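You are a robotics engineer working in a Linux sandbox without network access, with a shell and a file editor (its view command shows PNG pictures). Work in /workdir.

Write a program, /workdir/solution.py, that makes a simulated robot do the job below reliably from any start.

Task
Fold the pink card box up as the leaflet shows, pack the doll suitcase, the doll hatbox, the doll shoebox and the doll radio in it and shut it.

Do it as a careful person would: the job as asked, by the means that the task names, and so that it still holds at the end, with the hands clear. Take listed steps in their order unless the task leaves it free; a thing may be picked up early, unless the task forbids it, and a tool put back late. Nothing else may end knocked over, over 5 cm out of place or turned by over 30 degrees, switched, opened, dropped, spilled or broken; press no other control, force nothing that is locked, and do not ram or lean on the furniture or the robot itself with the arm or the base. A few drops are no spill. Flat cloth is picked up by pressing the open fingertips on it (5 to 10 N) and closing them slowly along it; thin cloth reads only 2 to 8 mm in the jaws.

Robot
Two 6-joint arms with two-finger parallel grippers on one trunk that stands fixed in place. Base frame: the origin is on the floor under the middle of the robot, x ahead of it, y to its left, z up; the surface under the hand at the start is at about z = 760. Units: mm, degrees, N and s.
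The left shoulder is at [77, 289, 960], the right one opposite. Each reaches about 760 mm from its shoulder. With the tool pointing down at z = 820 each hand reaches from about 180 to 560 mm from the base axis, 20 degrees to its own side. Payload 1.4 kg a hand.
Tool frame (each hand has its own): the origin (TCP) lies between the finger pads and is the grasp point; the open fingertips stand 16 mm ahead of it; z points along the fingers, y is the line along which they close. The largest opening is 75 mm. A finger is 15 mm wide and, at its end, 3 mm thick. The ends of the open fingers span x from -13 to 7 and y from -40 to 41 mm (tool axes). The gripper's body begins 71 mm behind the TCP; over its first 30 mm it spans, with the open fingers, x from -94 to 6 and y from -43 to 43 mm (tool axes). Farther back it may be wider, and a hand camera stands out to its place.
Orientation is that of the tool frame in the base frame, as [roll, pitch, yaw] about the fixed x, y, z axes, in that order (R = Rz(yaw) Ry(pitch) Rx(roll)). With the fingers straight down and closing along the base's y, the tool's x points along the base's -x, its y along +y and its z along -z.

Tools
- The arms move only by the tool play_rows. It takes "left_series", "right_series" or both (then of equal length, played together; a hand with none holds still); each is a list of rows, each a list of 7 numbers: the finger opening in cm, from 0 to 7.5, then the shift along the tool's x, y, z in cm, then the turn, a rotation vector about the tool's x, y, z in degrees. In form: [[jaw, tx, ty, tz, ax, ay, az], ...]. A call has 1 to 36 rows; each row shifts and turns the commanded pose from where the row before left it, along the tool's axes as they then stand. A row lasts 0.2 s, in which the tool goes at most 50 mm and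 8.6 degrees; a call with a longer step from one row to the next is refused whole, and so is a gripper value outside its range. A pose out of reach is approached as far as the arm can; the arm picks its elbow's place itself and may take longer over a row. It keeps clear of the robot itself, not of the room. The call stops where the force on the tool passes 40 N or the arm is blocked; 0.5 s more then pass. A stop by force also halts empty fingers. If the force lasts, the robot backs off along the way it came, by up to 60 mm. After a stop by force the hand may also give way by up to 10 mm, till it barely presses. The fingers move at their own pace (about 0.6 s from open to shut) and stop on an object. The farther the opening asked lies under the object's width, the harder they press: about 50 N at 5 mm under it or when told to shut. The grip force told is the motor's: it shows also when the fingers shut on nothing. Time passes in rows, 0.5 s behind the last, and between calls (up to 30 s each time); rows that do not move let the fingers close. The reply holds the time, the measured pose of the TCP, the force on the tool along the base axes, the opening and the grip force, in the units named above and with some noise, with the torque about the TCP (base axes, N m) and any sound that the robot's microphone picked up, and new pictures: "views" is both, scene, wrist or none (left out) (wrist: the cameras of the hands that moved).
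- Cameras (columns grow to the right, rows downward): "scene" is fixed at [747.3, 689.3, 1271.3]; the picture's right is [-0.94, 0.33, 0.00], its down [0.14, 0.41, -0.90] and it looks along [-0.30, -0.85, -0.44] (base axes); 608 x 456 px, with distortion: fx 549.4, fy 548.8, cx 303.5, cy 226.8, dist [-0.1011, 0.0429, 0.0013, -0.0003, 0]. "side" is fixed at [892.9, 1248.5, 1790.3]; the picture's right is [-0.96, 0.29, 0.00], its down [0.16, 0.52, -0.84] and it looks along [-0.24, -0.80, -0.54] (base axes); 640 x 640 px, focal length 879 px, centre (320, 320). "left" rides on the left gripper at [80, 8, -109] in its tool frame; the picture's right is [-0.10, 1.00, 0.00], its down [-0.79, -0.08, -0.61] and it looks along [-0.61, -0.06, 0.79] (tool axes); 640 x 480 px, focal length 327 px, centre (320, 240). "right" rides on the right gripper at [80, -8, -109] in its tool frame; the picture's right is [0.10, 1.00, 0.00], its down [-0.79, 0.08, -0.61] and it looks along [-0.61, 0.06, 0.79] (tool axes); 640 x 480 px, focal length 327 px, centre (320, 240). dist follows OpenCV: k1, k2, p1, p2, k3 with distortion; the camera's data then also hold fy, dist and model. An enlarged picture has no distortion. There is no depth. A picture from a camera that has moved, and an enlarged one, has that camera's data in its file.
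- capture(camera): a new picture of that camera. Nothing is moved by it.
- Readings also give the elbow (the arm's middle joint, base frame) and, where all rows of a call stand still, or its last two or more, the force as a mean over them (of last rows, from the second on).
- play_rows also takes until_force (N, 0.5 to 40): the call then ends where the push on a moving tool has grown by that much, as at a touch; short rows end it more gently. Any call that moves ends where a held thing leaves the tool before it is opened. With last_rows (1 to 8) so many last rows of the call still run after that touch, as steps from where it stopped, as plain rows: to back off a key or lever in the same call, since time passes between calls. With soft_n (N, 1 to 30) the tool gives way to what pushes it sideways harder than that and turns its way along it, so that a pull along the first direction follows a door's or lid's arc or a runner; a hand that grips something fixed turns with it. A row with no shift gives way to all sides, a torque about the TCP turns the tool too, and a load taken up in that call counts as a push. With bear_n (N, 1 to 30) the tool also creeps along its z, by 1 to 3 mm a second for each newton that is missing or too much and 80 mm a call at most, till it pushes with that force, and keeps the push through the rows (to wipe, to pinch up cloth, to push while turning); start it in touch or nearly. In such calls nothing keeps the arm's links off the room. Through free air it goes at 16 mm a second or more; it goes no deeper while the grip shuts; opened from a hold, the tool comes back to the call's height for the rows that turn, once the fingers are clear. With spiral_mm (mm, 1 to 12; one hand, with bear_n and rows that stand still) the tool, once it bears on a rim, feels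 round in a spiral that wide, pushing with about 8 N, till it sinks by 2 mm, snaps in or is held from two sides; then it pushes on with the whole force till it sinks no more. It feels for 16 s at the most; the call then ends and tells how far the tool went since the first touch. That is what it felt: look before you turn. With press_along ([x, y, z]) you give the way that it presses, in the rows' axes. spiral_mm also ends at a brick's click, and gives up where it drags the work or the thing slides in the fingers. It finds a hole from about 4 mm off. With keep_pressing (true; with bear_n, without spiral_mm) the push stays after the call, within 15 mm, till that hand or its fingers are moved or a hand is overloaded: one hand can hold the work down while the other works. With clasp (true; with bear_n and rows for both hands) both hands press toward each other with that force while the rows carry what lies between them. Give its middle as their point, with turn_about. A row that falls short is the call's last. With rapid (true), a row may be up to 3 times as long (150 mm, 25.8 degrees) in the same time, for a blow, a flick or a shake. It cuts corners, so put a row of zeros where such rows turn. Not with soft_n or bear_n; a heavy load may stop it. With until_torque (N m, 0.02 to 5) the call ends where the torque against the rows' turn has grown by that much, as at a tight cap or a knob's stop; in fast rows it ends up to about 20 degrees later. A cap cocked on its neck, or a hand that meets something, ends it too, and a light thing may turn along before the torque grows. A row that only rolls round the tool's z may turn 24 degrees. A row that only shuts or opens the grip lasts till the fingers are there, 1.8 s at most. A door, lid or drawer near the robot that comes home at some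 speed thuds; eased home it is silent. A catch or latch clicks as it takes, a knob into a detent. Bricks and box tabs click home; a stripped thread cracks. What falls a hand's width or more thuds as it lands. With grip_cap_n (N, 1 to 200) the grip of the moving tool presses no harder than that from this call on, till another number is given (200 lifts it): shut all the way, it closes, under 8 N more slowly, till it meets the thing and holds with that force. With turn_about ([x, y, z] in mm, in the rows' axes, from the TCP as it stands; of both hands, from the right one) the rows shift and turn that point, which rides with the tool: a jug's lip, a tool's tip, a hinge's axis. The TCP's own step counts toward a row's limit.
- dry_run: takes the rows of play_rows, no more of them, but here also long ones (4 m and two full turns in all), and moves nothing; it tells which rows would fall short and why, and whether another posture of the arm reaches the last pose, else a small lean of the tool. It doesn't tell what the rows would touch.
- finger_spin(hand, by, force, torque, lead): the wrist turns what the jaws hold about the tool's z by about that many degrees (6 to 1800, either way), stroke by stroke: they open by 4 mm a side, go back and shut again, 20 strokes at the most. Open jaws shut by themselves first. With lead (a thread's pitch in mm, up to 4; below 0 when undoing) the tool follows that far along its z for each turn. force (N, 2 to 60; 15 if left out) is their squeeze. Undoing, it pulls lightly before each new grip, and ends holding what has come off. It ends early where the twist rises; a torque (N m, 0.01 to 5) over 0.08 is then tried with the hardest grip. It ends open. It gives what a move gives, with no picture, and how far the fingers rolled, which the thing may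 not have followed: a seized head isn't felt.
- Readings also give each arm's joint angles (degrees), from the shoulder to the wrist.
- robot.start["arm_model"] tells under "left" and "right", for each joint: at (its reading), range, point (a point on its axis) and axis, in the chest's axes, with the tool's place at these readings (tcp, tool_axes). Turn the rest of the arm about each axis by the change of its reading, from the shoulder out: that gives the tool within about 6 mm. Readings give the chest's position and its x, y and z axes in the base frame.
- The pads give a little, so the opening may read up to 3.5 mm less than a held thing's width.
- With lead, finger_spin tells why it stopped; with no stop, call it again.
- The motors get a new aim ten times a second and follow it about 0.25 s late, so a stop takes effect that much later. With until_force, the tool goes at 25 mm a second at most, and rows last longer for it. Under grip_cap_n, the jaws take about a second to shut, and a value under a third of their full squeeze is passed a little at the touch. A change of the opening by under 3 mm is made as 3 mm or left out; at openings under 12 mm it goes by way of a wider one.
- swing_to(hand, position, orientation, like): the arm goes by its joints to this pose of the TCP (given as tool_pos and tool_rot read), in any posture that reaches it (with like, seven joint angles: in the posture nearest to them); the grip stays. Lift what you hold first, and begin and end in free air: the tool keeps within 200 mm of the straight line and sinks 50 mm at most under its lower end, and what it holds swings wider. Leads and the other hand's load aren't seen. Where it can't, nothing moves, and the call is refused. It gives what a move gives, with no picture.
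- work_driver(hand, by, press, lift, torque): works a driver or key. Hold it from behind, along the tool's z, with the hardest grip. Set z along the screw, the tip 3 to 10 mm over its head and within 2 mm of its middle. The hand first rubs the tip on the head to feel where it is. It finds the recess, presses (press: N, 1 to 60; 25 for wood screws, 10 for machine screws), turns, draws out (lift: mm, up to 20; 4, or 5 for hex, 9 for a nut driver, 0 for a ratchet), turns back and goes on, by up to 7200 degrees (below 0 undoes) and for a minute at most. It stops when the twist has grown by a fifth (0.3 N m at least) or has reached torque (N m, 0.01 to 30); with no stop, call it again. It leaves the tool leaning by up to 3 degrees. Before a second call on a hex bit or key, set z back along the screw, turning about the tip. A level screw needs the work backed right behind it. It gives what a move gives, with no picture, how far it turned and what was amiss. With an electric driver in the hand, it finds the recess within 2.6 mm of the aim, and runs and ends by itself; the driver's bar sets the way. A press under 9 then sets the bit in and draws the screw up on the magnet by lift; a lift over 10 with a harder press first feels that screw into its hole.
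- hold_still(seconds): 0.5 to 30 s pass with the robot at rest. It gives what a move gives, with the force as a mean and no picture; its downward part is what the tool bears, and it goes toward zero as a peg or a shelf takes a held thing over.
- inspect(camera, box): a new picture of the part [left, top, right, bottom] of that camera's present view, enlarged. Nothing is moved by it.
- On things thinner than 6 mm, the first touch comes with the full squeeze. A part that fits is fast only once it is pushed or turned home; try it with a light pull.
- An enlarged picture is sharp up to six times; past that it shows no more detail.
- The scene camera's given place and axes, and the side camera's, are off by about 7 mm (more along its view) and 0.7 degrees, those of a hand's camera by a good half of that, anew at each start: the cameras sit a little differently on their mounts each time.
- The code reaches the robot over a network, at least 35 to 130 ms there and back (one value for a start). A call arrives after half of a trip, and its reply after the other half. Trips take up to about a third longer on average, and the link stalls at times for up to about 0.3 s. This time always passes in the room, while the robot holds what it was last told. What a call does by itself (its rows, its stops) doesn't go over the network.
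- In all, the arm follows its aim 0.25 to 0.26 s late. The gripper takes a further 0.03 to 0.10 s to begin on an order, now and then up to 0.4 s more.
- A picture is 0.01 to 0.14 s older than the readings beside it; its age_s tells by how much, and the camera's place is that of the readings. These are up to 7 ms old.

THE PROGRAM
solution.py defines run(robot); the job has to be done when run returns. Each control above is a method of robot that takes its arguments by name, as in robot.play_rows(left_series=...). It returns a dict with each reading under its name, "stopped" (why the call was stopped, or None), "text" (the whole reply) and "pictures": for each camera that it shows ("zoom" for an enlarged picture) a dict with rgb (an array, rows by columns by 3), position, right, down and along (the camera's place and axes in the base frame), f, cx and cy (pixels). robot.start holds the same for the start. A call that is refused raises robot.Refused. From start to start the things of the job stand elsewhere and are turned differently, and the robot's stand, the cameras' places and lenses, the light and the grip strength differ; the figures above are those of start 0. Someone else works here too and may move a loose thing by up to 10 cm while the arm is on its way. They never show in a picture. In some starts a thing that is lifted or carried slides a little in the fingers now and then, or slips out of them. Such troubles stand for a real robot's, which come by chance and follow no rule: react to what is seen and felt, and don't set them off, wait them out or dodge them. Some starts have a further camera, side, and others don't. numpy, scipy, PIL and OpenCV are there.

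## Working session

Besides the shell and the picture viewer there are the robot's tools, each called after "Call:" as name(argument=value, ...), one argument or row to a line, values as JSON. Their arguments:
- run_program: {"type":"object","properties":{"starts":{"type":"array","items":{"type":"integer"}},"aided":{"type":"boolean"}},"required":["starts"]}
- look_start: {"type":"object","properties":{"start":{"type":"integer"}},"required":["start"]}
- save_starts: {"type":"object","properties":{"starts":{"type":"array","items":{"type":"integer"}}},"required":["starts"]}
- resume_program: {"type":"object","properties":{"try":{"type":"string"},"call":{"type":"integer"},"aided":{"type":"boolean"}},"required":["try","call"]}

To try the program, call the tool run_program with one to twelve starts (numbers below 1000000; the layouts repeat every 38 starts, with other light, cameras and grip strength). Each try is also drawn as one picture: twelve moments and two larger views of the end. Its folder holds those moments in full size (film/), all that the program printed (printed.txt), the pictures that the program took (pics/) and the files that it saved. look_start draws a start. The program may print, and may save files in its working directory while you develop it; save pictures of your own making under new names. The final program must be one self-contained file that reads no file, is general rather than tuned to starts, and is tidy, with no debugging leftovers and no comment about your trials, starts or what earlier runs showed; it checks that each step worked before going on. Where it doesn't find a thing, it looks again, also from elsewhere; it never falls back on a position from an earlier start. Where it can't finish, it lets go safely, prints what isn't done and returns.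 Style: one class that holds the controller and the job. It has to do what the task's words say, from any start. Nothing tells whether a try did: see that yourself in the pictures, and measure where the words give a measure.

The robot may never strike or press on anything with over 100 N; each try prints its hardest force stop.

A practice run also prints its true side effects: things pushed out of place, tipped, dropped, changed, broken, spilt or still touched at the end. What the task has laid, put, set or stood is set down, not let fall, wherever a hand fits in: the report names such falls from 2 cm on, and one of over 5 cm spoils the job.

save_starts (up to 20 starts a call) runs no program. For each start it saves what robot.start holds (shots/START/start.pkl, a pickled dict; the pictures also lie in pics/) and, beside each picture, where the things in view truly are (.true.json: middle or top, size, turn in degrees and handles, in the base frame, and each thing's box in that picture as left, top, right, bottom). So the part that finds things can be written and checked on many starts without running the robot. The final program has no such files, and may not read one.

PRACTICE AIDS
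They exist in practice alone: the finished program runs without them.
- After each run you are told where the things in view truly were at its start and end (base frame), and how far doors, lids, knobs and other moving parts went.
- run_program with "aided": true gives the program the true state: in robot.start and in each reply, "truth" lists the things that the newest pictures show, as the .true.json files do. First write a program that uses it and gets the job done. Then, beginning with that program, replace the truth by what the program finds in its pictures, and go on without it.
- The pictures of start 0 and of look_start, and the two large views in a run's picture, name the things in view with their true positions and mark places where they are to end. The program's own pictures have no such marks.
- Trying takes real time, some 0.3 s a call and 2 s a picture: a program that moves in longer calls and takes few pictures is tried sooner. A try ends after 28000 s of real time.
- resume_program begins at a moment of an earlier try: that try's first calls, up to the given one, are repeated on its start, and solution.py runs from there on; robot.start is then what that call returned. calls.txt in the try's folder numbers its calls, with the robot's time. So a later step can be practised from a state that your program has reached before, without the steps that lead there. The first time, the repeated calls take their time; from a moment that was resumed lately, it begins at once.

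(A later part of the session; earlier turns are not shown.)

Call:
run_program(
  starts=[1,2,4,5,25,33],
  aided=true,
)

```text
start 1: the program ran to its end; ended at 2604 s after 1768 calls; force stops 0; side effects: none; picture: runs/076_start1/film.png
truly, at the start (base frame, mm): pink card box middle [334.0, -171.0, 761.0], turned -148.0 degrees; doll suitcase middle [623.0, 39.0, 773.0], turned 140.0 degrees; pink card box inside top [335.0, -172.0, 763.0], turned -148.0 degrees; doll hatbox middle [555.0, 101.0, 773.0], turned 136.0 degrees; doll shoebox middle [563.0, -22.0, 773.0], turned 129.0 degrees; doll radio middle [497.0, 42.0, 772.0], turned 142.0 degrees; pink card box back wall middle [384.0, -252.0, 761.0], turned to -0.0 degrees (shut 90.0, open 0.0); pink card box right side middle [231.0, -234.0, 761.0], turned to 0.0 degrees (shut 90.0, open 0.0); pink card box right back ear middle [281.0, -315.0, 761.0], turned to 0.0 degrees (shut 90.0, open 0.0); pink card box front wall middle [283.0, -89.0, 761.0], turned to -0.0 degrees (shut 90.0, open 0.0); pink card box lid middle [431.0, -329.0, 761.0], turned to 0.0 degrees (shut 90.0, open 0.0); pink card box right lid wing middle [339.0, -389.0, 761.0], turned to 0.0 degrees (shut 90.0, open 0.0); pink card box right front ear middle [180.0, -151.0, 761.0], turned to -0.0 degrees (shut 90.0, open 0.0); pink card box left side middle [436.0, -107.0, 761.0], turned to 0.0 degrees (shut 90.0, open 0.0); pink card box left back ear middle [486.0, -188.0, 761.0], turned to 0.0 degrees (shut 90.0, open 0.0); pink card box wall top middle [269.0, -66.0, 761.0], turned to -0.0 degrees (shut 90.0, open 0.0)
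truly, at the end (base frame, mm): pink card box middle [369.0, -73.0, 761.0], turned 137.0 degrees; doll suitcase middle [329.0, -56.0, 772.0], turned 30.0 degrees; pink card box inside top [368.0, -74.0, 763.0], turned 137.0 degrees; doll hatbox middle [396.0, -129.0, 772.0], turned -7.0 degrees; doll shoebox middle [418.0, -90.0, 772.0], turned 133.0 degrees; doll radio middle [370.0, -23.0, 771.0], turned 134.0 degrees; pink card box lid flap middle [299.0, -149.0, 944.0], turned to 51.1 degrees (shut 90.0, open 0.0); pink card box left lid wing middle [372.0, -202.0, 869.0], turned to 96.8 degrees (shut 90.0, open 0.0); pink card box lid middle [294.0, -153.0, 864.0], turned to 34.6 degrees (shut 90.0, open 0.0); red dress doll right leg middle [274.0, -545.0, 858.0], turned to 66.0 degrees (shut 0.0, open 90.0); red dress doll left leg middle [278.0, -544.0, 837.0], turned to 25.0 degrees (shut 0.0, open 90.0); red dress doll middle [284.0, -579.0, 858.0], turned -141.0 degrees; toy swing middle [282.0, -565.0, 865.0], turned -125.0 degrees; red dress doll head middle [288.0, -599.0, 870.0], turned to 0.3 degrees (shut 0.0, open 50.0); swing seat middle [280.0, -554.0, 829.0], turned to 5.1 degrees (shut 0.0, open 45.0); pink card box right lid wing middle [240.0, -79.0, 869.0], turned to 95.2 degrees (shut 90.0, open 0.0)
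truly, parts that move: pink card box back wall turns from 90 (shut) to 0 (open) degrees: -0 at the start, -2 to 90.6 on the way, 49.1 at the end; pink card box right side turns from 90 (shut) to 0 (open) degrees: 0 at the start, 0 to 161.8 on the way, 91.5 at the end; pink card box right back ear turns from 90 (shut) to 0 (open) degrees: 0 at the start, -78.9 to 172 on the way, 94.7 at the end; pink card box front wall turns from 90 (shut) to 0 (open) degrees: -0 at the start, -0 to 90.8 on the way, 89.5 at the end; pink card box lid turns from 90 (shut) to 0 (open) degrees: 0 at the start, -5.5 to 63.7 on the way, 34.6 at the end; pink card box right lid wing turns from 90 (shut) to 0 (open) degrees: 0 at the start, 0 to 172 on the way, 95.2 at the end; pink card box right front ear turns from 90 (shut) to 0 (open) degrees: -0 at the start, -78.9 to 172 on the way, 89.6 at the end; pink card box left side turns from 90 (shut) to 0 (open) degrees: 0 at the start, 0 to 161.7 on the way, 91.5 at the end
the box doesn't look as it should
the box doesn't look as it should
the box doesn't look as it should
the box doesn't look as it should
the box has no place where the arms reach it
the box doesn't look as it should
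the box doesn't look as it should
the box doesn't look as it should
the box doesn't look as it should
the box has no place where the arms reach it
the suitcase has moved
the box doesn't look as it should
the box doesn't look as it should
the box isn't to be made out
the box doesn't look as it should
the box doesn't look as it should
the box doesn't look as it should
the box doesn't look as it should
the box doesn't look as it should
the box doesn't look as it should
the box doesn't look as it should
the box doesn't look as it should
the box doesn't look as it should
the box doesn't look as it should
the box is folded, packed and shut
t=2604 real 4445 cpu 460

start 2: the program ran to its end; ended at 540 s after 434 calls; force stops 0; side effects: none; picture: runs/076_start2/film.png
truly, at the start (base frame, mm): pink card box middle [350.0, -290.0, 761.0], turned -108.0 degrees; doll suitcase middle [606.0, -34.0, 773.0], turned 121.0 degrees; pink card box inside top [352.0, -290.0, 763.0], turned -108.0 degrees; doll hatbox middle [562.0, 46.0, 773.0], turned 117.0 degrees; doll shoebox middle [530.0, -73.0, 773.0], turned 110.0 degrees; doll radio middle [488.0, 10.0, 772.0], turned 123.0 degrees; pink card box left side middle [387.0, -175.0, 761.0], turned to 0.0 degrees (shut 90.0, open 0.0); pink card box front wall middle [259.0, -261.0, 761.0], turned to -0.0 degrees (shut 90.0, open 0.0); pink card box left front ear middle [294.0, -145.0, 761.0], turned to -0.0 degrees (shut 90.0, open 0.0); pink card box wall top middle [233.0, -252.0, 761.0], turned to -0.0 degrees (shut 90.0, open 0.0); pink card box inner wall middle [207.0, -244.0, 761.0], turned to 0.0 degrees (shut 90.0, open 0.0); pink card box back wall middle [441.0, -319.0, 761.0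], turned to -0.0 degrees (shut 90.0, open 0.0); pink card box left back ear middle [477.0, -204.0, 761.0], turned to 0.0 degrees (shut 90.0, open 0.0); pink card box right side middle [314.0, -405.0, 761.0], turned to 0.0 degrees (shut 90.0, open 0.0); pink card box right front ear middle [221.0, -375.0, 761.0], turned to -0.0 degrees (shut 90.0, open 0.0); pink card box right back ear middle [404.0, -433.0, 761.0], turned to 0.0 degrees (shut 90.0, open 0.0)
truly, at the end (base frame, mm): pink card box middle [358.0, -241.0, 762.0], turned -129.0 degrees; doll suitcase middle [606.0, -34.0, 773.0], turned 121.0 degrees; pink card box inside top [360.0, -242.0, 763.0], turned -129.0 degrees; doll hatbox middle [562.0, 46.0, 773.0], turned 117.0 degrees; doll shoebox middle [530.0, -73.0, 773.0], turned 110.0 degrees; doll radio middle [488.0, 10.0, 772.0], turned 123.0 degrees; pink card box right side middle [297.0, -317.0, 786.0], turned to 87.2 degrees (shut 90.0, open 0.0); pink card box right back ear middle [366.0, -337.0, 787.0], turned to 94.9 degrees (shut 90.0, open 0.0); pink card box right front ear middle [215.0, -276.0, 785.0], turned to -42.4 degrees (shut 90.0, open 0.0); red dress doll right leg middle [310.0, -580.0, 858.0], turned to 66.0 degrees (shut 0.0, open 90.0); red dress doll right arm middle [317.0, -610.0, 876.0], turned to 45.5 degrees (shut 0.0, open 170.0); red dress doll left leg middle [314.0, -580.0, 837.0], turned to 25.0 degrees (shut 0.0, open 90.0); red dress doll middle [320.0, -614.0, 858.0], turned -141.0 degrees; toy swing middle [318.0, -601.0, 865.0], turned -125.0 degrees; swing seat middle [315.0, -589.0, 829.0], turned to 5.1 degrees (shut 0.0, open 45.0); pink card box left front ear middle [353.0, -142.0, 792.0], turned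 to 94.5 degrees (shut 90.0, open 0.0)
truly, parts that move: pink card box left side turns from 90 (shut) to 0 (open) degrees: 0 at the start, 0 to 150.4 on the way, 76 at the end; pink card box front wall turns from 90 (shut) to 0 (open) degrees: -0 at the start, -0.7 to 0.3 on the way, 0 at the end; pink card box left front ear turns from 90 (shut) to 0 (open) degrees: -0 at the start, -40.6 to 172 on the way, 94.5 at the end; pink card box wall top turns from 90 (shut) to 0 (open) degrees: -0 at the start, -1 to 0.6 on the way, 0.6 at the end; pink card box inner wall turns from 90 (shut) to 0 (open) degrees: 0 at the start, 0 to 0.8 on the way, 0.8 at the end; pink card box back wall turns from 90 (shut) to 0 (open) degrees: -0 at the start, -0.2 to 14.2 on the way, 0 at the end; pink card box left back ear turns from 90 (shut) to 0 (open) degrees: 0 at the start, -40.5 to 172 on the way, 93.5 at the end; pink card box right side turns from 90 (shut) to 0 (open) degrees: 0 at the start, 0 to 161.5 on the way, 87.2 at the end
bot's body; short by 22.0 mm and 2.0 degrees; no clear posture reaches the last pose from here; it does with the tool turned by [1.0, 15.0, 1.0] degrees about the base axes)
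the right arm would fall short: row 3, 4, 5, 6, 7, 8, 9 (row 3: the arm would meet the robot's body; short by 3.0 mm and 2.0 degrees; another posture of the arm reaches the last pose)
the right arm would fall short: row 1, 2, 3, 4, 5 (row 1: the arm would meet the robot's body; short by 7.0 mm and 3.0 degrees; no clear posture reaches the last pose from here; it does with the tool turned by [0.0, 14.0, 5.0] degrees about the base axes)
the right arm would fall short: row 1, 3, 4, 5, 6, 7, 8, 9 (row 1: the arm would meet the robot's body; short by 5.0 mm and 2.0 degrees; another posture of the arm reaches the last pose)
the right arm would fall short: row 1, 2, 3, 4, 5 (row 1: the arm would meet the robot's body; short by 7.0 mm and 2.0 degrees; no clear posture reaches the last pose from here; it does with the tool turned by [3.0, 13.0, 6.0] degrees about the base axes)
the right arm would fall short: row 1, 3 (row 1: the arm would meet the robot's body; short by 5.0 mm and 2.0 degrees; another posture of the arm reaches the last pose)
the right arm would fall short: row 1, 2, 3, 4, 5 (row 1: the arm would meet the robot's body; short by 4.0 mm and 3.0 degrees; no clear posture reaches the last pose from here; it does with the tool turned by [-24.0, 18.0, -4.0] degrees about the base axes)
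the right arm would fall short: row 1, 3, 4, 5, 6, 7, 8, 9, 10 (row 1: the arm would meet the robot's body; short by 4.0 mm and 2.0 degrees; another posture of the arm reaches the last pose)
the right arm would fall short: row 1, 2, 3, 4, 5 (row 1: the arm would meet the robot's body; short by 9.0 mm and 3.0 degrees; no clear posture reaches the last pose from here; it does with the tool turned by [-10.0, 10.0, 5.0] degrees about the base axes)
the right arm would fall short: row 1, 2, 3, 4, 5 (row 1: the arm would meet the robot's body; short by 8.0 mm and 2.0 degrees; another posture of the arm reaches the last pose)
the right arm would fall short: row 1, 3, 4, 5, 6, 7, 8, 9, 10, 11, 12, 13, 14 (row 1: the arm would meet the robot's body; short by 5.0 mm and 2.0 degrees; another posture of the arm reaches the last pose)
too much goes wrong
not done: earR, front ajar, front wall, wingL ajar, wingR ajar, flap ajar, wingL, wingR, flap, back, suitcase, hatbox, shoebox, radio, lid
t=540 real 917 cpu 91

start 4: the program ran to its end; ended at 1936 s after 1402 calls; force stops 0; side effects: none; picture: runs/076_start4/film.png
truly, at the start (base frame, mm): pink card box middle [373.0, -109.0, 761.0], turned -152.0 degrees; doll suitcase middle [570.0, 189.0, 773.0], turned -129.0 degrees; pink card box inside top [373.0, -111.0, 763.0], turned -152.0 degrees; doll hatbox middle [511.0, 119.0, 773.0], turned -133.0 degrees; doll shoebox middle [634.0, 131.0, 773.0], turned -140.0 degrees; doll radio middle [571.0, 63.0, 772.0], turned -127.0 degrees; pink card box right front ear middle [220.0, -80.0, 761.0], turned to -0.0 degrees (shut 90.0, open 0.0); pink card box right side middle [266.0, -166.0, 761.0], turned to 0.0 degrees (shut 90.0, open 0.0);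 pink card box front wall middle [328.0, -25.0, 761.0], turned to -0.0 degrees (shut 90.0, open 0.0); pink card box wall top middle [315.0, -1.0, 761.0], turned to -0.0 degrees (shut 90.0, open 0.0); pink card box inner wall middle [302.0, 23.0, 761.0], turned to -0.0 degrees (shut 90.0, open 0.0); pink card box right back ear middle [311.0, -250.0, 761.0], turned to 0.0 degrees (shut 90.0, open 0.0); pink card box back wall middle [417.0, -194.0, 761.0], turned to -0.0 degrees (shut 90.0, open 0.0); pink card box left front ear middle [433.0, 33.0, 761.0], turned to -0.0 degrees (shut 90.0, open 0.0); pink card box left side middle [479.0, -53.0, 761.0], turned to 0.0 degrees (shut 90.0, open 0.0); pink card box right lid wing middle [364.0, -328.0, 761.0], turned to 0.0 degrees (shut 90.0, open 0.0)
truly, at the end (base frame, mm): pink card box middle [338.0, -22.0, 761.0], turned -146.0 degrees; red dress doll right leg middle [363.0, -453.0, 858.0], turned to 66.0 degrees (shut 0.0, open 90.0); red dress doll right arm middle [374.0, -481.0, 876.0], turned to 45.5 degrees (shut 0.0, open 170.0); red dress doll middle [377.0, -486.0, 858.0], turned -134.0 degrees; red dress doll left leg middle [367.0, -452.0, 837.0], turned to 25.0 degrees (shut 0.0, open 90.0); red dress doll head middle [383.0, -505.0, 870.0], turned to 0.2 degrees (shut 0.0, open 50.0); toy swing middle [374.0, -472.0, 865.0], turned -118.0 degrees; red dress doll left arm middle [362.0, -493.0, 849.0], turned to 44.3 degrees (shut 0.0, open 170.0); swing seat middle [370.0, -461.0, 829.0], turned to 5.2 degrees (shut 0.0, open 45.0); doll shoe middle [178.0, -501.0, 773.0], turned -135.0 degrees; big doll right leg middle [265.0, -553.0, 772.0], turned to 0.7 degrees (shut 0.0, open 90.0); big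 doll left leg middle [254.0, -571.0, 772.0], turned to 0.8 degrees (shut 0.0, open 90.0); pink card box right side middle [259.0, -76.0, 786.0], turned to 91.1 degrees (shut 90.0, open 0.0); pink card box back wall middle [379.0, -82.0, 786.0], turned to 87.6 degrees (shut 90.0, open 0.0); big doll right arm middle [358.0, -593.0, 772.0], turned to -4.0 degrees (shut 0.0, open 170.0); pink card box wall top middle [300.0, 35.0, 810.0], turned to 80.1 degrees (shut 90.0, open 0.0)
truly, parts that move: pink card box right front ear turns from 90 (shut) to 0 (open) degrees: -0 at the start, -78.9 to 172 on the way, 89.6 at the end; pink card box right side turns from 90 (shut) to 0 (open) degrees: 0 at the start, 0 to 161.6 on the way, 91.1 at the end; pink card box front wall turns from 90 (shut) to 0 (open) degrees: -0 at the start, -0 to 90.8 on the way, 89.5 at the end; pink card box wall top turns from 90 (shut) to 0 (open) degrees: -0 at the start, -0 to 97.7 on the way, 80.1 at the end; pink card box inner wall turns from 90 (shut) to 0 (open) degrees: -0 at the start, -0 to 112.1 on the way, 99 at the end; pink card box right back ear turns from 90 (shut) to 0 (open) degrees: 0 at the start, -78.9 to 172 on the way, 92.1 at the end; pink card box back wall turns from 90 (shut) to 0 (open) degrees: -0 at the start, -1.1 to 90.6 on the way, 87.6 at the end; pink card box left front ear turns from 90 (shut) to 0 (open) degrees: -0 at the start, -78.9 to 172 on the way, 89.6 at the end
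the box has moved
the box has moved
the box doesn't look as it should
the box isn't to be made out
the box has no place where the arms reach it
the box has no place where the arms reach it
the box has no place where the arms reach it
the box isn't to be made out
the box isn't to be made out
the box isn't to be made out
the box is folded, packed and shut
t=1936 real 3194 cpu 319

start 5: the program ran to its end; ended at 1393 s after 1232 calls; force stops 0; side effects: none; picture: runs/076_start5/film.png
truly, at the start (base frame, mm): pink card box middle [416.0, -180.0, 761.0], turned -61.0 degrees; doll suitcase middle [409.0, 121.0, 773.0], turned 2.0 degrees; pink card box inside top [418.0, -179.0, 763.0], turned -61.0 degrees; doll hatbox middle [501.0, 121.0, 773.0], turned -2.0 degrees; doll shoebox middle [413.0, 207.0, 773.0], turned -9.0 degrees; doll radio middle [505.0, 203.0, 772.0], turned 4.0 degrees; pink card box left front ear middle [273.0, -120.0, 761.0], turned to -0.0 degrees (shut 90.0, open 0.0); pink card box left side middle [359.0, -74.0, 761.0], turned to 0.0 degrees (shut 90.0, open 0.0); pink card box front wall middle [332.0, -225.0, 761.0], turned to -0.0 degrees (shut 90.0, open 0.0); pink card box wall top middle [308.0, -239.0, 761.0], turned to -0.0 degrees (shut 90.0, open 0.0); pink card box inner wall middle [284.0, -251.0, 761.0], turned to -0.0 degrees (shut 90.0, open 0.0); pink card box left back ear middle [442.0, -28.0, 761.0], turned to 0.0 degrees (shut 90.0, open 0.0); pink card box back wall middle [500.0, -134.0, 761.0], turned to -0.0 degrees (shut 90.0, open 0.0); pink card box right front ear middle [388.0, -332.0, 761.0], turned to -0.0 degrees (shut 90.0, open 0.0); pink card box right side middle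 [474.0, -286.0, 761.0], turned to 0.0 degrees (shut 90.0, open 0.0); pink card box left lid wing middle [530.0, 8.0, 761.0], turned to 0.0 degrees (shut 90.0, open 0.0)
truly, at the end (base frame, mm): pink card box middle [384.0, -118.0, 761.0], turned -152.0 degrees; doll suitcase middle [427.0, -76.0, 772.0], turned -50.0 degrees; pink card box inside top [384.0, -119.0, 763.0], turned -152.0 degrees; doll hatbox middle [331.0, -125.0, 772.0], turned -24.0 degrees; doll shoebox middle [373.0, -166.0, 772.0], turned -153.0 degrees; doll radio middle [505.0, 223.0, 772.0], turned 12.0 degrees; pink card box right lid wing middle [380.0, -302.0, 841.0], turned to 95.9 degrees (shut 90.0, open 0.0); pink card box lid flap middle [491.0, -316.0, 879.0], turned to 50.8 degrees (shut 90.0, open 0.0); pink card box lid middle [463.0, -265.0, 824.0], turned to 0.0 degrees (shut 90.0, open 0.0); pink card box right back ear middle [355.0, -210.0, 785.0], turned to 91.3 degrees (shut 90.0, open 0.0); pink card box right side middle [299.0, -163.0, 786.0], turned to 91.5 degrees (shut 90.0, open 0.0); pink card box left lid wing middle [540.0, -216.0, 841.0], turned to 92.6 degrees (shut 90.0, open 0.0); pink card box back wall middle [427.0, -199.0, 775.0], turned to 32.9 degrees (shut 90.0, open 0.0); pink card box right front ear middle [292.0, -89.0, 785.0], turned to 89.6 degrees (shut 90.0, open 0.0); pink card box wall top middle [351.0, -57.0, 810.0], turned to 79.5 degrees (shut 90.0, open 0.0); pink card box left back ear middle [476.0, -144.0, 785.0], turned to 92.5 degrees (shut 90.0, open 0.0)
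truly, parts that move: pink card box left front ear turns from 90 (shut) to 0 (open) degrees: -0 at the start, -77 to 172 on the way, 89.6 at the end; pink card box left side turns from 90 (shut) to 0 (open) degrees: 0 at the start, 0 to 161.6 on the way, 91.6 at the end; pink card box front wall turns from 90 (shut) to 0 (open) degrees: -0 at the start, -0 to 90.9 on the way, 89.5 at the end; pink card box wall top turns from 90 (shut) to 0 (open) degrees: -0 at the start, -0 to 97.6 on the way, 79.5 at the end; pink card box inner wall turns from 90 (shut) to 0 (open) degrees: -0 at the start, -0 to 109.9 on the way, 99.5 at the end; pink card box left back ear turns from 90 (shut) to 0 (open) degrees: 0 at the start, -78.9 to 172 on the way, 92.5 at the end; pink card box back wall turns from 90 (shut) to 0 (open) degrees: -0 at the start, -2 to 88.2 on the way, 32.9 at the end; pink card box right front ear turns from 90 (shut) to 0 (open) degrees: -0 at the start, -78.9 to 172 on the way, 89.6 at the end
the radio has moved
the radio has moved
the radio has moved
the radio has moved
the radio has moved
the radio has moved
the radio has moved
the radio has moved
the radio has moved
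the radio has moved
the radio has moved
the radio has moved
the radio has moved
the radio has moved
the radio has moved
the radio has moved
the radio has moved
the radio has moved
the fingers missed the radio
the radio has moved
the radio has moved
the radio has moved
the radio has moved
the radio has moved
the radio has moved
the radio has moved
the radio has moved
the radio has moved
the radio has moved
the radio has moved
the radio has moved
too much goes wrong
not done: suitcase, radio, lid
t=1393 real 2196 cpu 150

start 25: the program ran to its end; ended at 1184 s after 917 calls; force stops 0; side effects: none; picture: runs/076_start25/film.png
truly, at the start (base frame, mm): pink card box middle [397.0, -119.0, 761.0], turned -125.0 degrees; doll suitcase middle [655.0, 205.0, 773.0], turned 163.0 degrees; pink card box inside top [399.0, -120.0, 763.0], turned -125.0 degrees; doll hatbox middle [569.0, 235.0, 773.0], turned 159.0 degrees; doll shoebox middle [624.0, 125.0, 773.0], turned 152.0 degrees; doll radio middle [539.0, 158.0, 772.0], turned 165.0 degrees; pink card box inner wall middle [275.0, -32.0, 761.0], turned to 0.0 degrees (shut 90.0, open 0.0); pink card box wall top middle [297.0, -48.0, 761.0], turned to -0.0 degrees (shut 90.0, open 0.0); pink card box front wall middle [319.0, -64.0, 761.0], turned to -0.0 degrees (shut 90.0, open 0.0); pink card box right front ear middle [248.0, -161.0, 761.0], turned to -0.0 degrees (shut 90.0, open 0.0); pink card box right side middle [328.0, -217.0, 761.0], turned to 0.0 degrees (shut 90.0, open 0.0); pink card box left front ear middle [387.0, 36.0, 761.0], turned to -0.0 degrees (shut 90.0, open 0.0); pink card box left side middle [467.0, -20.0, 761.0], turned to 0.0 degrees (shut 90.0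, open 0.0); pink card box back wall middle [476.0, -174.0, 761.0], turned to -0.0 degrees (shut 90.0, open 0.0); pink card box right back ear middle [406.0, -272.0, 761.0], turned to 0.0 degrees (shut 90.0, open 0.0); small white tray middle [597.0, 180.0, 765.0], turned 159.0 degrees
truly, at the end (base frame, mm): pink card box middle [352.0, 26.0, 761.0], turned -136.0 degrees; doll suitcase middle [394.0, 54.0, 772.0], turned 149.0 degrees; pink card box inside top [353.0, 25.0, 763.0], turned -136.0 degrees; doll hatbox middle [297.0, 3.0, 772.0], turned -65.0 degrees; doll shoebox middle [335.0, -34.0, 772.0], turned -147.0 degrees; doll radio middle [374.0, 6.0, 771.0], turned 150.0 degrees; red dress doll right leg middle [345.0, -404.0, 858.0], turned to 66.0 degrees (shut 0.0, open 90.0); red dress doll head middle [359.0, -458.0, 870.0], turned to 0.3 degrees (shut 0.0, open 50.0); red dress doll middle [355.0, -438.0, 858.0], turned -141.0 degrees; toy swing middle [353.0, -424.0, 865.0], turned -125.0 degrees; red dress doll left leg middle [349.0, -403.0, 837.0], turned to 25.0 degrees (shut 0.0, open 90.0); swing seat middle [351.0, -413.0, 829.0], turned to 5.1 degrees (shut 0.0, open 45.0); doll shoe middle [143.0, -466.0, 773.0], turned -135.0 degrees; big doll right leg middle [230.0, -518.0, 772.0], turned to 0.7 degrees (shut 0.0, open 90.0); pink card box left front ear middle [353.0, 122.0, 785.0], turned to 89.6 degrees (shut 90.0, open 0.0); pink card box wall top middle [304.0, 76.0, 810.0], turned to 79.4 degrees (shut 90.0, open 0.0)
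truly, parts that move: pink card box inner wall turns from 90 (shut) to 0 (open) degrees: 0 at the start, 0 to 109.5 on the way, 99.7 at the end; pink card box wall top turns from 90 (shut) to 0 (open) degrees: -0 at the start, -0 to 97.2 on the way, 79.4 at the end; pink card box front wall turns from 90 (shut) to 0 (open) degrees: -0 at the start, -0 to 90.8 on the way, 89.5 at the end; pink card box right front ear turns from 90 (shut) to 0 (open) degrees: -0 at the start, -78.9 to 172 on the way, 89.6 at the end; pink card box right side turns from 90 (shut) to 0 (open) degrees: 0 at the start, 0 to 161.9 on the way, 90.3 at the end; pink card box left front ear turns from 90 (shut) to 0 (open) degrees: -0 at the start, -78.9 to 172 on the way, 89.6 at the end; pink card box left side turns from 90 (shut) to 0 (open) degrees: 0 at the start, 0 to 161.5 on the way, 90.9 at the end; pink card box back wall turns from 90 (shut) to 0 (open) degrees: -0 at the start, -3.3 to 90.6 on the way, 87.6 at the end
the box is folded, packed and shut
t=1184 real 2103 cpu 140

start 33: the program ran to its end; ended at 1532 s after 1221 calls; force stops 1, the hardest at 40 N; side effects: none; picture: runs/076_start33/film.png
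truly, at the start (base frame, mm): pink card box middle [340.0, -101.0, 761.0], turned -162.0 degrees; doll suitcase middle [494.0, 196.0, 773.0], turned -100.0 degrees; pink card box inside top [341.0, -102.0, 763.0], turned -162.0 degrees; doll hatbox middle [475.0, 107.0, 773.0], turned -104.0 degrees; doll shoebox middle [577.0, 175.0, 773.0], turned -111.0 degrees; doll radio middle [554.0, 86.0, 772.0], turned -98.0 degrees; pink card box right side middle [226.0, -138.0, 761.0], turned to 0.0 degrees (shut 90.0, open 0.0); pink card box back wall middle [370.0, -192.0, 761.0], turned to -0.0 degrees (shut 90.0, open 0.0); pink card box front wall middle [311.0, -10.0, 761.0], turned to -0.0 degrees (shut 90.0, open 0.0); pink card box wall top middle [303.0, 16.0, 761.0], turned to -0.0 degrees (shut 90.0, open 0.0); pink card box right back ear middle [255.0, -228.0, 761.0], turned to 0.0 degrees (shut 90.0, open 0.0); pink card box right front ear middle [196.0, -45.0, 761.0], turned to -0.0 degrees (shut 90.0, open 0.0); pink card box left side middle [455.0, -64.0, 761.0], turned to 0.0 degrees (shut 90.0, open 0.0); pink card box inner wall middle [294.0, 42.0, 761.0], turned to 0.0 degrees (shut 90.0, open 0.0); pink card box left back ear middle [484.0, -155.0, 761.0], turned to 0.0 degrees (shut 90.0, open 0.0); pink card box left front ear middle [425.0, 29.0, 761.0], turned to -0.0 degrees (shut 90.0, open 0.0)
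truly, at the end (base frame, mm): pink card box middle [312.0, -51.0, 761.0], turned -168.0 degrees; doll suitcase middle [269.0, -42.0, 772.0], turned -8.0 degrees; pink card box inside top [313.0, -53.0, 763.0], turned -168.0 degrees; doll hatbox middle [358.0, -13.0, 772.0], turned 75.0 degrees; doll shoebox middle [357.0, -79.0, 772.0], turned -151.0 degrees; doll radio middle [279.0, -90.0, 771.0], turned 175.0 degrees; pink card box lid flap middle [334.0, -157.0, 948.0], turned to 31.8 degrees (shut 90.0, open 0.0); red dress doll right arm middle [282.0, -504.0, 876.0], turned to 45.5 degrees (shut 0.0, open 170.0); red dress doll right leg middle [274.0, -474.0, 858.0], turned to 66.0 degrees (shut 0.0, open 90.0); red dress doll middle [284.0, -508.0, 858.0], turned -141.0 degrees; red dress doll head middle [288.0, -529.0, 870.0], turned to 0.3 degrees (shut 0.0, open 50.0); red dress doll left leg middle [278.0, -474.0, 837.0], turned to 25.0 degrees (shut 0.0, open 90.0); pink card box right lid wing middle [241.0, -160.0, 869.0], turned to 91.3 degrees (shut 90.0, open 0.0); toy swing middle [282.0, -495.0, 865.0], turned -125.0 degrees; pink card box lid middle [334.0, -159.0, 864.0], turned to 34.5 degrees (shut 90.0, open 0.0); red dress doll left arm middle [269.0, -514.0, 849.0], turned to 44.2 degrees (shut 0.0, open 170.0)
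truly, parts that move: pink card box right side turns from 90 (shut) to 0 (open) degrees: 0 at the start, 0 to 151.4 on the way, 90.7 at the end; pink card box back wall turns from 90 (shut) to 0 (open) degrees: -0 at the start, -2.2 to 90.6 on the way, 49.4 at the end; pink card box front wall turns from 90 (shut) to 0 (open) degrees: -0 at the start, -0 to 91.3 on the way, 89.5 at the end; pink card box wall top turns from 90 (shut) to 0 (open) degrees: -0 at the start, -0 to 97.9 on the way, 80.3 at the end; pink card box right back ear turns from 90 (shut) to 0 (open) degrees: 0 at the start, -37.6 to 172 on the way, 91.8 at the end; pink card box right front ear turns from 90 (shut) to 0 (open) degrees: -0 at the start, -47 to 172 on the way, 90.1 at the end; pink card box left side turns from 90 (shut) to 0 (open) degrees: 0 at the start, 0 to 161.7 on the way, 91 at the end; pink card box inner wall turns from 90 (shut) to 0 (open) degrees: 0 at the start, 0 to 109.7 on the way, 98.7 at the end
the right arm was stopped: stopped in row 30 (left hand): the force on the tool passed its limit at 40 N (the readings are from after the stop); the commanded pose is now the measured one
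the hatbox has moved
the shoebox has moved
the shoebox has moved
the fingers missed the shoebox
the fingers missed the shoebox
the fingers missed the shoebox
the box doesn't look as it should
the box isn't to be made out
for picture in pictures], [NUMBER[name] for name in names]
                      ~~~~~~~~~~~~~~^^^^^^^^^
  File "solution.py", line 1278, in edge_view
    return varied(weighed(view, 2 * card - 1, self.box_frame()[1], 4), edges=card_edges(view.image, slack), slack=slack,
                                                                             ~~~~~~~~~~^^^^^^^^^^^^^^^^^^^
  File "solution.py", line 535, in card_edges
    return np.array([cv2.GaussianBlur(grown(np.clip(GAIN * (fall - FLOOR), 0, 1), slack), (0, 0), .6 * slack) for fall in falls])
                     ~~~~~~~~~~~~~~~~^^^^^^^^^^^^^^^^^^^^^^^^^^^^^^^^^^^^^^^^^^^^^^^^^^^^^^^^^^^^^^^^^^^^^^^^
cv2.error: OpenCV(4.12.0) /io/opencv/modules/imgproc/src/smooth.dispatch.cpp:293: error: (-215:Assertion failed) ksize.width > 0 && ksize.width % 2 == 1 && ksize.height > 0 && ksize.height % 2 == 1 in function 'createGaussianKernels'


t=1532 real 2533 cpu 194
```

```bash
cd /workdir/dev; python lg.py 076 | sed 's/the box doesn.t look as it should/LOOK/g; s/the box has no place where the arms reac/NOPLACE/g; s/the radio has moved/RM/g; s/the right arm would fall short: row [^)]*)/SHORT)/g' | sed -E 's/( radio@[0-9]+ !\(RM\)){3,}/ radio...RM/g' | cut -c1-1500
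```

```text
076_start1 sideL@68=6 sideL@95=90 sideR@121=9 >1@151 sideR@173=85 rearL@206=94 rearR@234=95 >2@268 earL@290=93 earR@313=93 front@340=8 front@374=90 wingL@431=8 wingR@463=8 >18@495 wingL@521=97 wingR@556=96 flap@587=10 flap@621=46 >18@662 >4@690 back@708=32 suitcase@733 hatbox@770 shoebox@803 radio@834 >17@863 lid@883=58 !(LOOK) lid@915=37 !(LOOK) >1@933 >4@951 !(LOOK) >2@968 lid@986=62 !(LOOK) suitcase@1024 !(NOPLACE) lid@1032=42 !(LOOK) lid@1046=60 !(LOOK) lid@1076=36 !(LOOK) lid@1091=64 !(LOOK) suitcase@1128 !(NOPLACE) suitcase@1140 !(the suitcase has moved) >4@1154 lid@1238=61 !(LOOK) lid@1272=50 !(LOOK) lid@1365=61 !(LOOK) >11@1399 !(LOOK) lid@1430=62 !(LOOK) >4@1464 !(LOOK) >12@1483 lid@1503=60 !(LOOK) lid@1540=49 !(LOOK) lid@1595=62 !(LOOK) lid@1627=33 !(LOOK) lid@1641=62 !(LOOK) lid@1711=62 !(LOOK) t 2566
076_start2 sideL@62 sideR@85=13 sideR@116=88 sideL@144 sideL@175=8 >2@209 sideL@229=46 sideL@258=81 rearL@282=94 rearR@311=95 earL@327=95 earR@377=-42 !(SHORT) earR@383=-42 !(SHORT) earR@389=-42 !(SHORT) earR@394=-42 !(SHORT) earR@399=-42 !(SHORT) earR@404=-42 !(SHORT) earR@409=-42 !(SHORT) earR@414=-42 !(SHORT) earR@419=-42 !(SHORT) earR@424=-42 !(SHORT) earR@429=-42 !(SHORT) t 467
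076_start25 sideL@64=16 sideL@95=88 sideR@121=8 sideR@151=85 rearL@184=94 rearR@211=94 earL@237=94 earR@262=94 front@287=8 front@317=90 >17@380 wingL@425=8 wingL@455=97 flap@490=9 flap@522=64 >18@561 wingR@605=8 wingR@633=95 back@664=33 suitcase@697 hatbox@734 shoebox@765 radio@802 lid@831=95 t 1170
076_start33 sideL@62=13 sideL@91=86 sideR@117=8 sideR@151=85 rearL@186=95 rearR@216=93 >5@246 earL@268=53 !STOP earR@293=172 !(the right arm was stopped: stopped in ro) earL@328=93 front@351=8 front@387=90 wingR@447=8 wingR@483=95 >17@521 wingL@565=8 wingL@597=52 flap@632=8 flap@663=55 wingL@706=95 >17@739 back@763=34 suitcase@788 hatbox@823 !(the hatbox has moved) hatbox@832 shoebox@861 !(the shoebox has moved) shoebox@873 !(the shoebox has moved) shoebox@887 !(the fingers missed the shoebox) shoebox@917 !(the fingers missed the shoebox) shoebox@947 !(the fingers missed the shoebox) shoebox@983 radio@1014 >3@1045 lid@1065=62 !(LOOK) t 1305
076_start4 sideL@64=16 sideL@93=87 sideR@119=8 sideR@151=47 sideR@184=83 rearL@212=37 rearR@258=94 earL@287=93 earR@314=-43 !(the box has moved) earR@338=-43 !(the box has moved) rearL@366=37 earR@395=95 rearL@422=94 front@448=8 front@478=90 wingL@545=8 wingR@581=8 >17@611 wingL@636=96 wingR@669=97 flap@700=9 flap@730=66 wingL@769=85 !(LOOK) wingL@849=101 back@878=-0 !(NOPLACE) back@893=-0 !(NOPLACE) >16@897 >2@919 >3@937 back@957=0 !(NOPLACE) back@966=32 suitcase@991 hatbox@1028 shoebox@1057 radio@1090 lid@1123=92 !(the box isn't to be made out) t 1585
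076_start5 sideL@72=13 sideR@101=12 sideL@134=83 sideR@169=86 rearL@204=94 rearR@231=92 earL@260=93 earR@290=48 earR@317=93 front@331=8 front@361=90 wingL@420=8 >16@452 wingL@494=94 wingR@525=8 wingR@559=96 flap@590=10 flap@626=51 >11@669 back@693=33 suitcase@722 hatbox@763 shoebox@794 radio...RM radio@1035 !(the fingers missed the radio) radio...RM t 1384
```

View /workdir/runs/076_start25/film.png

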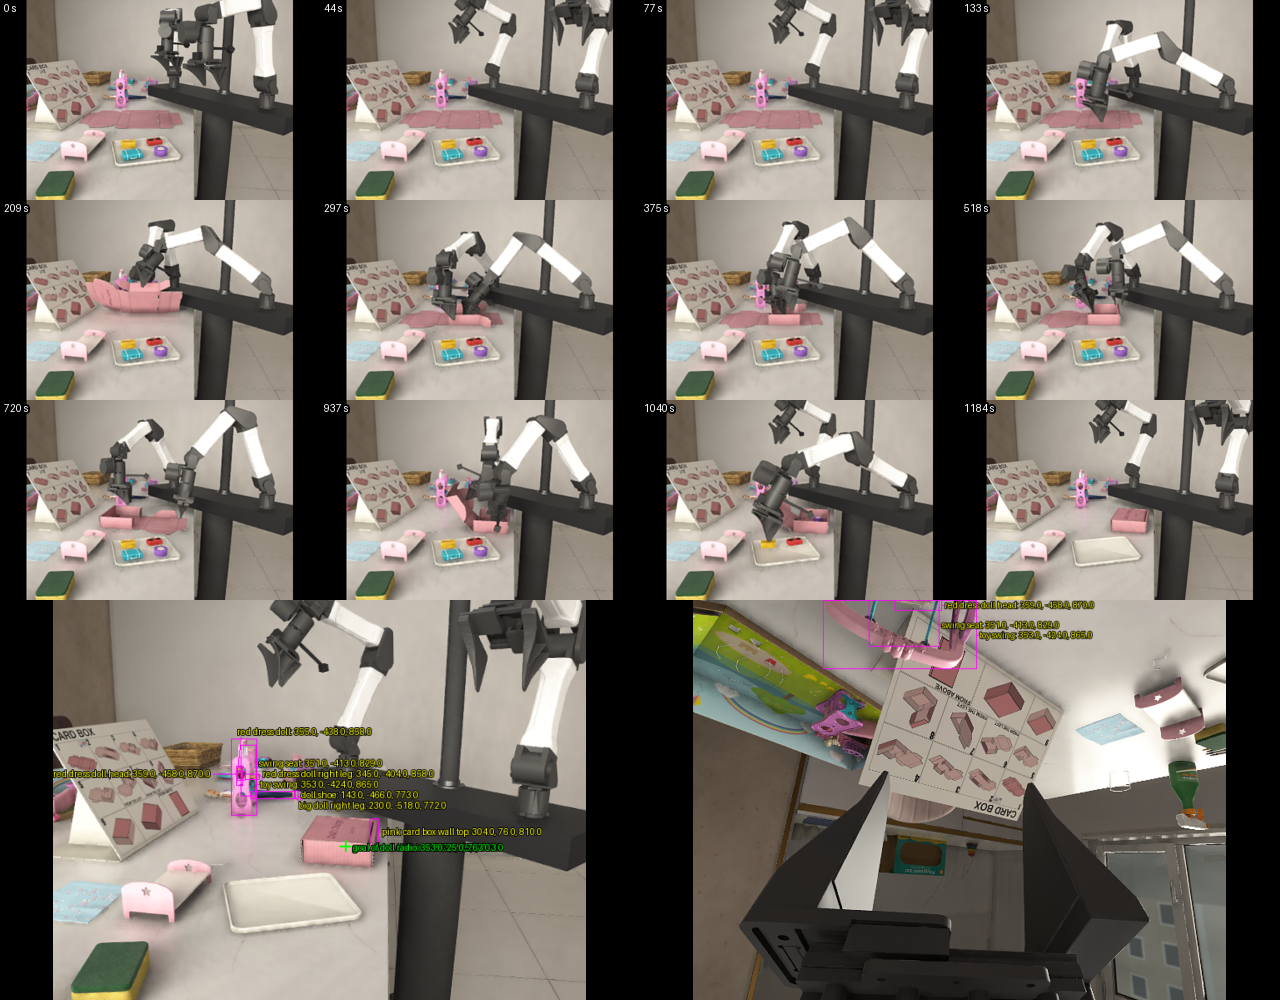

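```bash
cd /workdir; wc -l src/*.py; ls dev; ls runs | tail -12; grep -n "def " src/b_core.py | awk -F'def ' '{print $1 $2}' | cut -c1-110 | head -80
```

```text
   576 src/a_geom.py
   822 src/b_core.py
   958 src/c_job.py
   130 src/d_dev.py
    15 src/e1.py
    10 src/e10.py
     6 src/e11.py
    16 src/e12.py
     8 src/e13.py
    39 src/e14.py
    27 src/e15.py
    14 src/e16.py
     6 src/e17.py
    15 src/e18.py
     4 src/e19.py
    43 src/e2.py
    23 src/e20.py
    13 src/e21.py
     5 src/e22.py
    34 src/e23.py
    25 src/e24.py
    43 src/e25.py
    41 src/e26.py
    28 src/e3.py
    30 src/e4.py
    16 src/e5.py
    16 src/e6.py
    13 src/e7.py
    15 src/e8.py
     6 src/e9.py
  2997 total
_all.py
a_geom_old13.py
ang.py
b_core_old1.py
b_core_old11.py
b_core_old12.py
b_core_old13.py
b_core_old5.py
base0.py
base1.py
c_job_old.py
c_job_old10.py
c_job_old11.py
c_job_old12.py
c_job_old13.py
c_job_old2.py
c_job_old3.py
c_job_old4.py
c_job_old5.py
c_job_old6.py
c_job_old9.py
cal_009_start25.pkl
cal_009_start34.pkl
ch1.py
ch2.py
ch3.py
ch4.py
d_dev_old1.py
e1.py
e2.py
e3.py
e4.py
ed.py
ev.py
kin.py
lg.py
lib.py
lk.py
maps
maps.py
mkmaps.py
mont.py
mosaic.png
o.txt
off.py
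off_old.py
offall.sh
offsum.py
p1.py
p2.py
p3.py
p4.py
pk.py
sv.py
t1.py
t10.py
t11.py
t12.py
t2.py
t20.py
t21.py
t22.py
t23.py
t3.py
t30.py
t31.py
t32.py
t33.py
t34.py
t35.py
t36.py
t37.py
t38.py
t39.py
t4.py
t40.py
t41.py
t42.py
t43.py
t44.py
t45.py
t46.py
t47.py
t48.py
t49.py
t5.py
t50.py
t51.py
t52.py
t53.py
t54.py
t55.py
t56.py
t57.py
t58.py
t59.py
t6.py
t60.py
t61.py
t62.py
t63.py
t64.py
t65.py
t66.py
t67.py
t68.py
t69.py
t7.py
t70.py
t71.py
t8.py
t9.py
upd.py
upds.py
util.py
vis.py
072_start33
072_start34
072_start9
073_start0
074_start0
075_start0
076_start1
076_start2
076_start25
076_start33
076_start4
076_start5
34:    __init__(self, robot):
52:    reading(self, hand):
55:    opening(self, hand):
58:    angle(self, name):
61:    angles(self, **changes):
67:    shape(self, anchor='base', **changes):
74:    supposing(self, pose=None, **creases):
82:    box_frame(self, x=None):
86:    arm_frame(self, hand, x=None):
94:    tool(self, hand, q=None, x=None):
101:    point(self, hand, tip):
106:    joints(self, hand, place, tool):
113:    mount(self, hand, x):
117:    camera(self, picture, x):
127:    arm_balls(self, hand, q, opening):
137:    shoot(self, name, box=None):
142:    develop(self, name, picture):
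150:    arm_mask(self, picture, x):
170:    view(self, picture):
177:    card_cover(self, views, pose, angles):
180:    find_box(self, pictures):
195:    settle(self, poses, pictures):
206:    find_items(self, names, pictures):
217:    screened(self, view, place):
224:    fit_item(self, name, views, pose, reach=45):
242:        score(place):
252:    map_room(self, pictures):
284:    edge_marks(self, picture, x, reach, mask):
307:    edge_misses(self, picture, x, marks):
314:        miss(p):
332:    fit(self, picture, x, reaches, mask):
348:    study(self, picture, tries=1):
360:    study_fingers(self, hand, pictures):
365:            pixel(x):
373:    measure(self, miss, free, spread):
386:    forget(self, which, spread):
390:    doubt(self, which, spread):
395:    card_gaps(self, centres, radii, frames, skip):
409:    item_gap(self, name, points):
416:    room_gaps(self, points):
421:    gaps(self, hand, q, opening, frames=None, skip=(), other=None):
440:    apart(self, hand, q, opening, other_q, other_opening):
448:    beam_gap(self, hand, q):
454:    clearance(self, hand, q, opening, **options):
457:    way_between(self, hand, start, end, opening, margin, other, tries):
459:        free(a, b):
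488:    rows(self, hand, goals, jaws, extra):
503:    play(self, hand, goals, jaws, extra=0., resumes=3):
524:    send(self, hand, rows, **options):
533:    heed_stop(self):
540:    stay(self, hand):
545:    clamp(self, hand, jaw, force=200):
552:    travel(self, hand, way, jaw):
567:    aim_anew(self, hand):
578:    push(self, hand, q, force, tip=(0, 0, 15)):
584:    follow(self, hand, places, axes=None, jaws=None, forces=0., tip=(0, 0, 15), step=4):
603:    leans(self, most=60, count=6000):
611:    lookouts(self, hand, low, high, steep, count=60000):
622:    in_sight(axes, eyes, points):
627:    survey(self, count):
646:    calibrate(self, hand, count=4):
658:    look_around(self):
682:    card_shown(self, picture):
686:    close_up(self, name):
695:    edge_view(self, picture):
705:    locate(self, views, panels):
719:    scan(self, views, names, inertia):
746:    update(self, pictures, names, others):
762:    snapshots(self):
766:    vantage(self, names, pictures):
795:    glance(self, *others, **expected):
801:    look(self, **expected):
```

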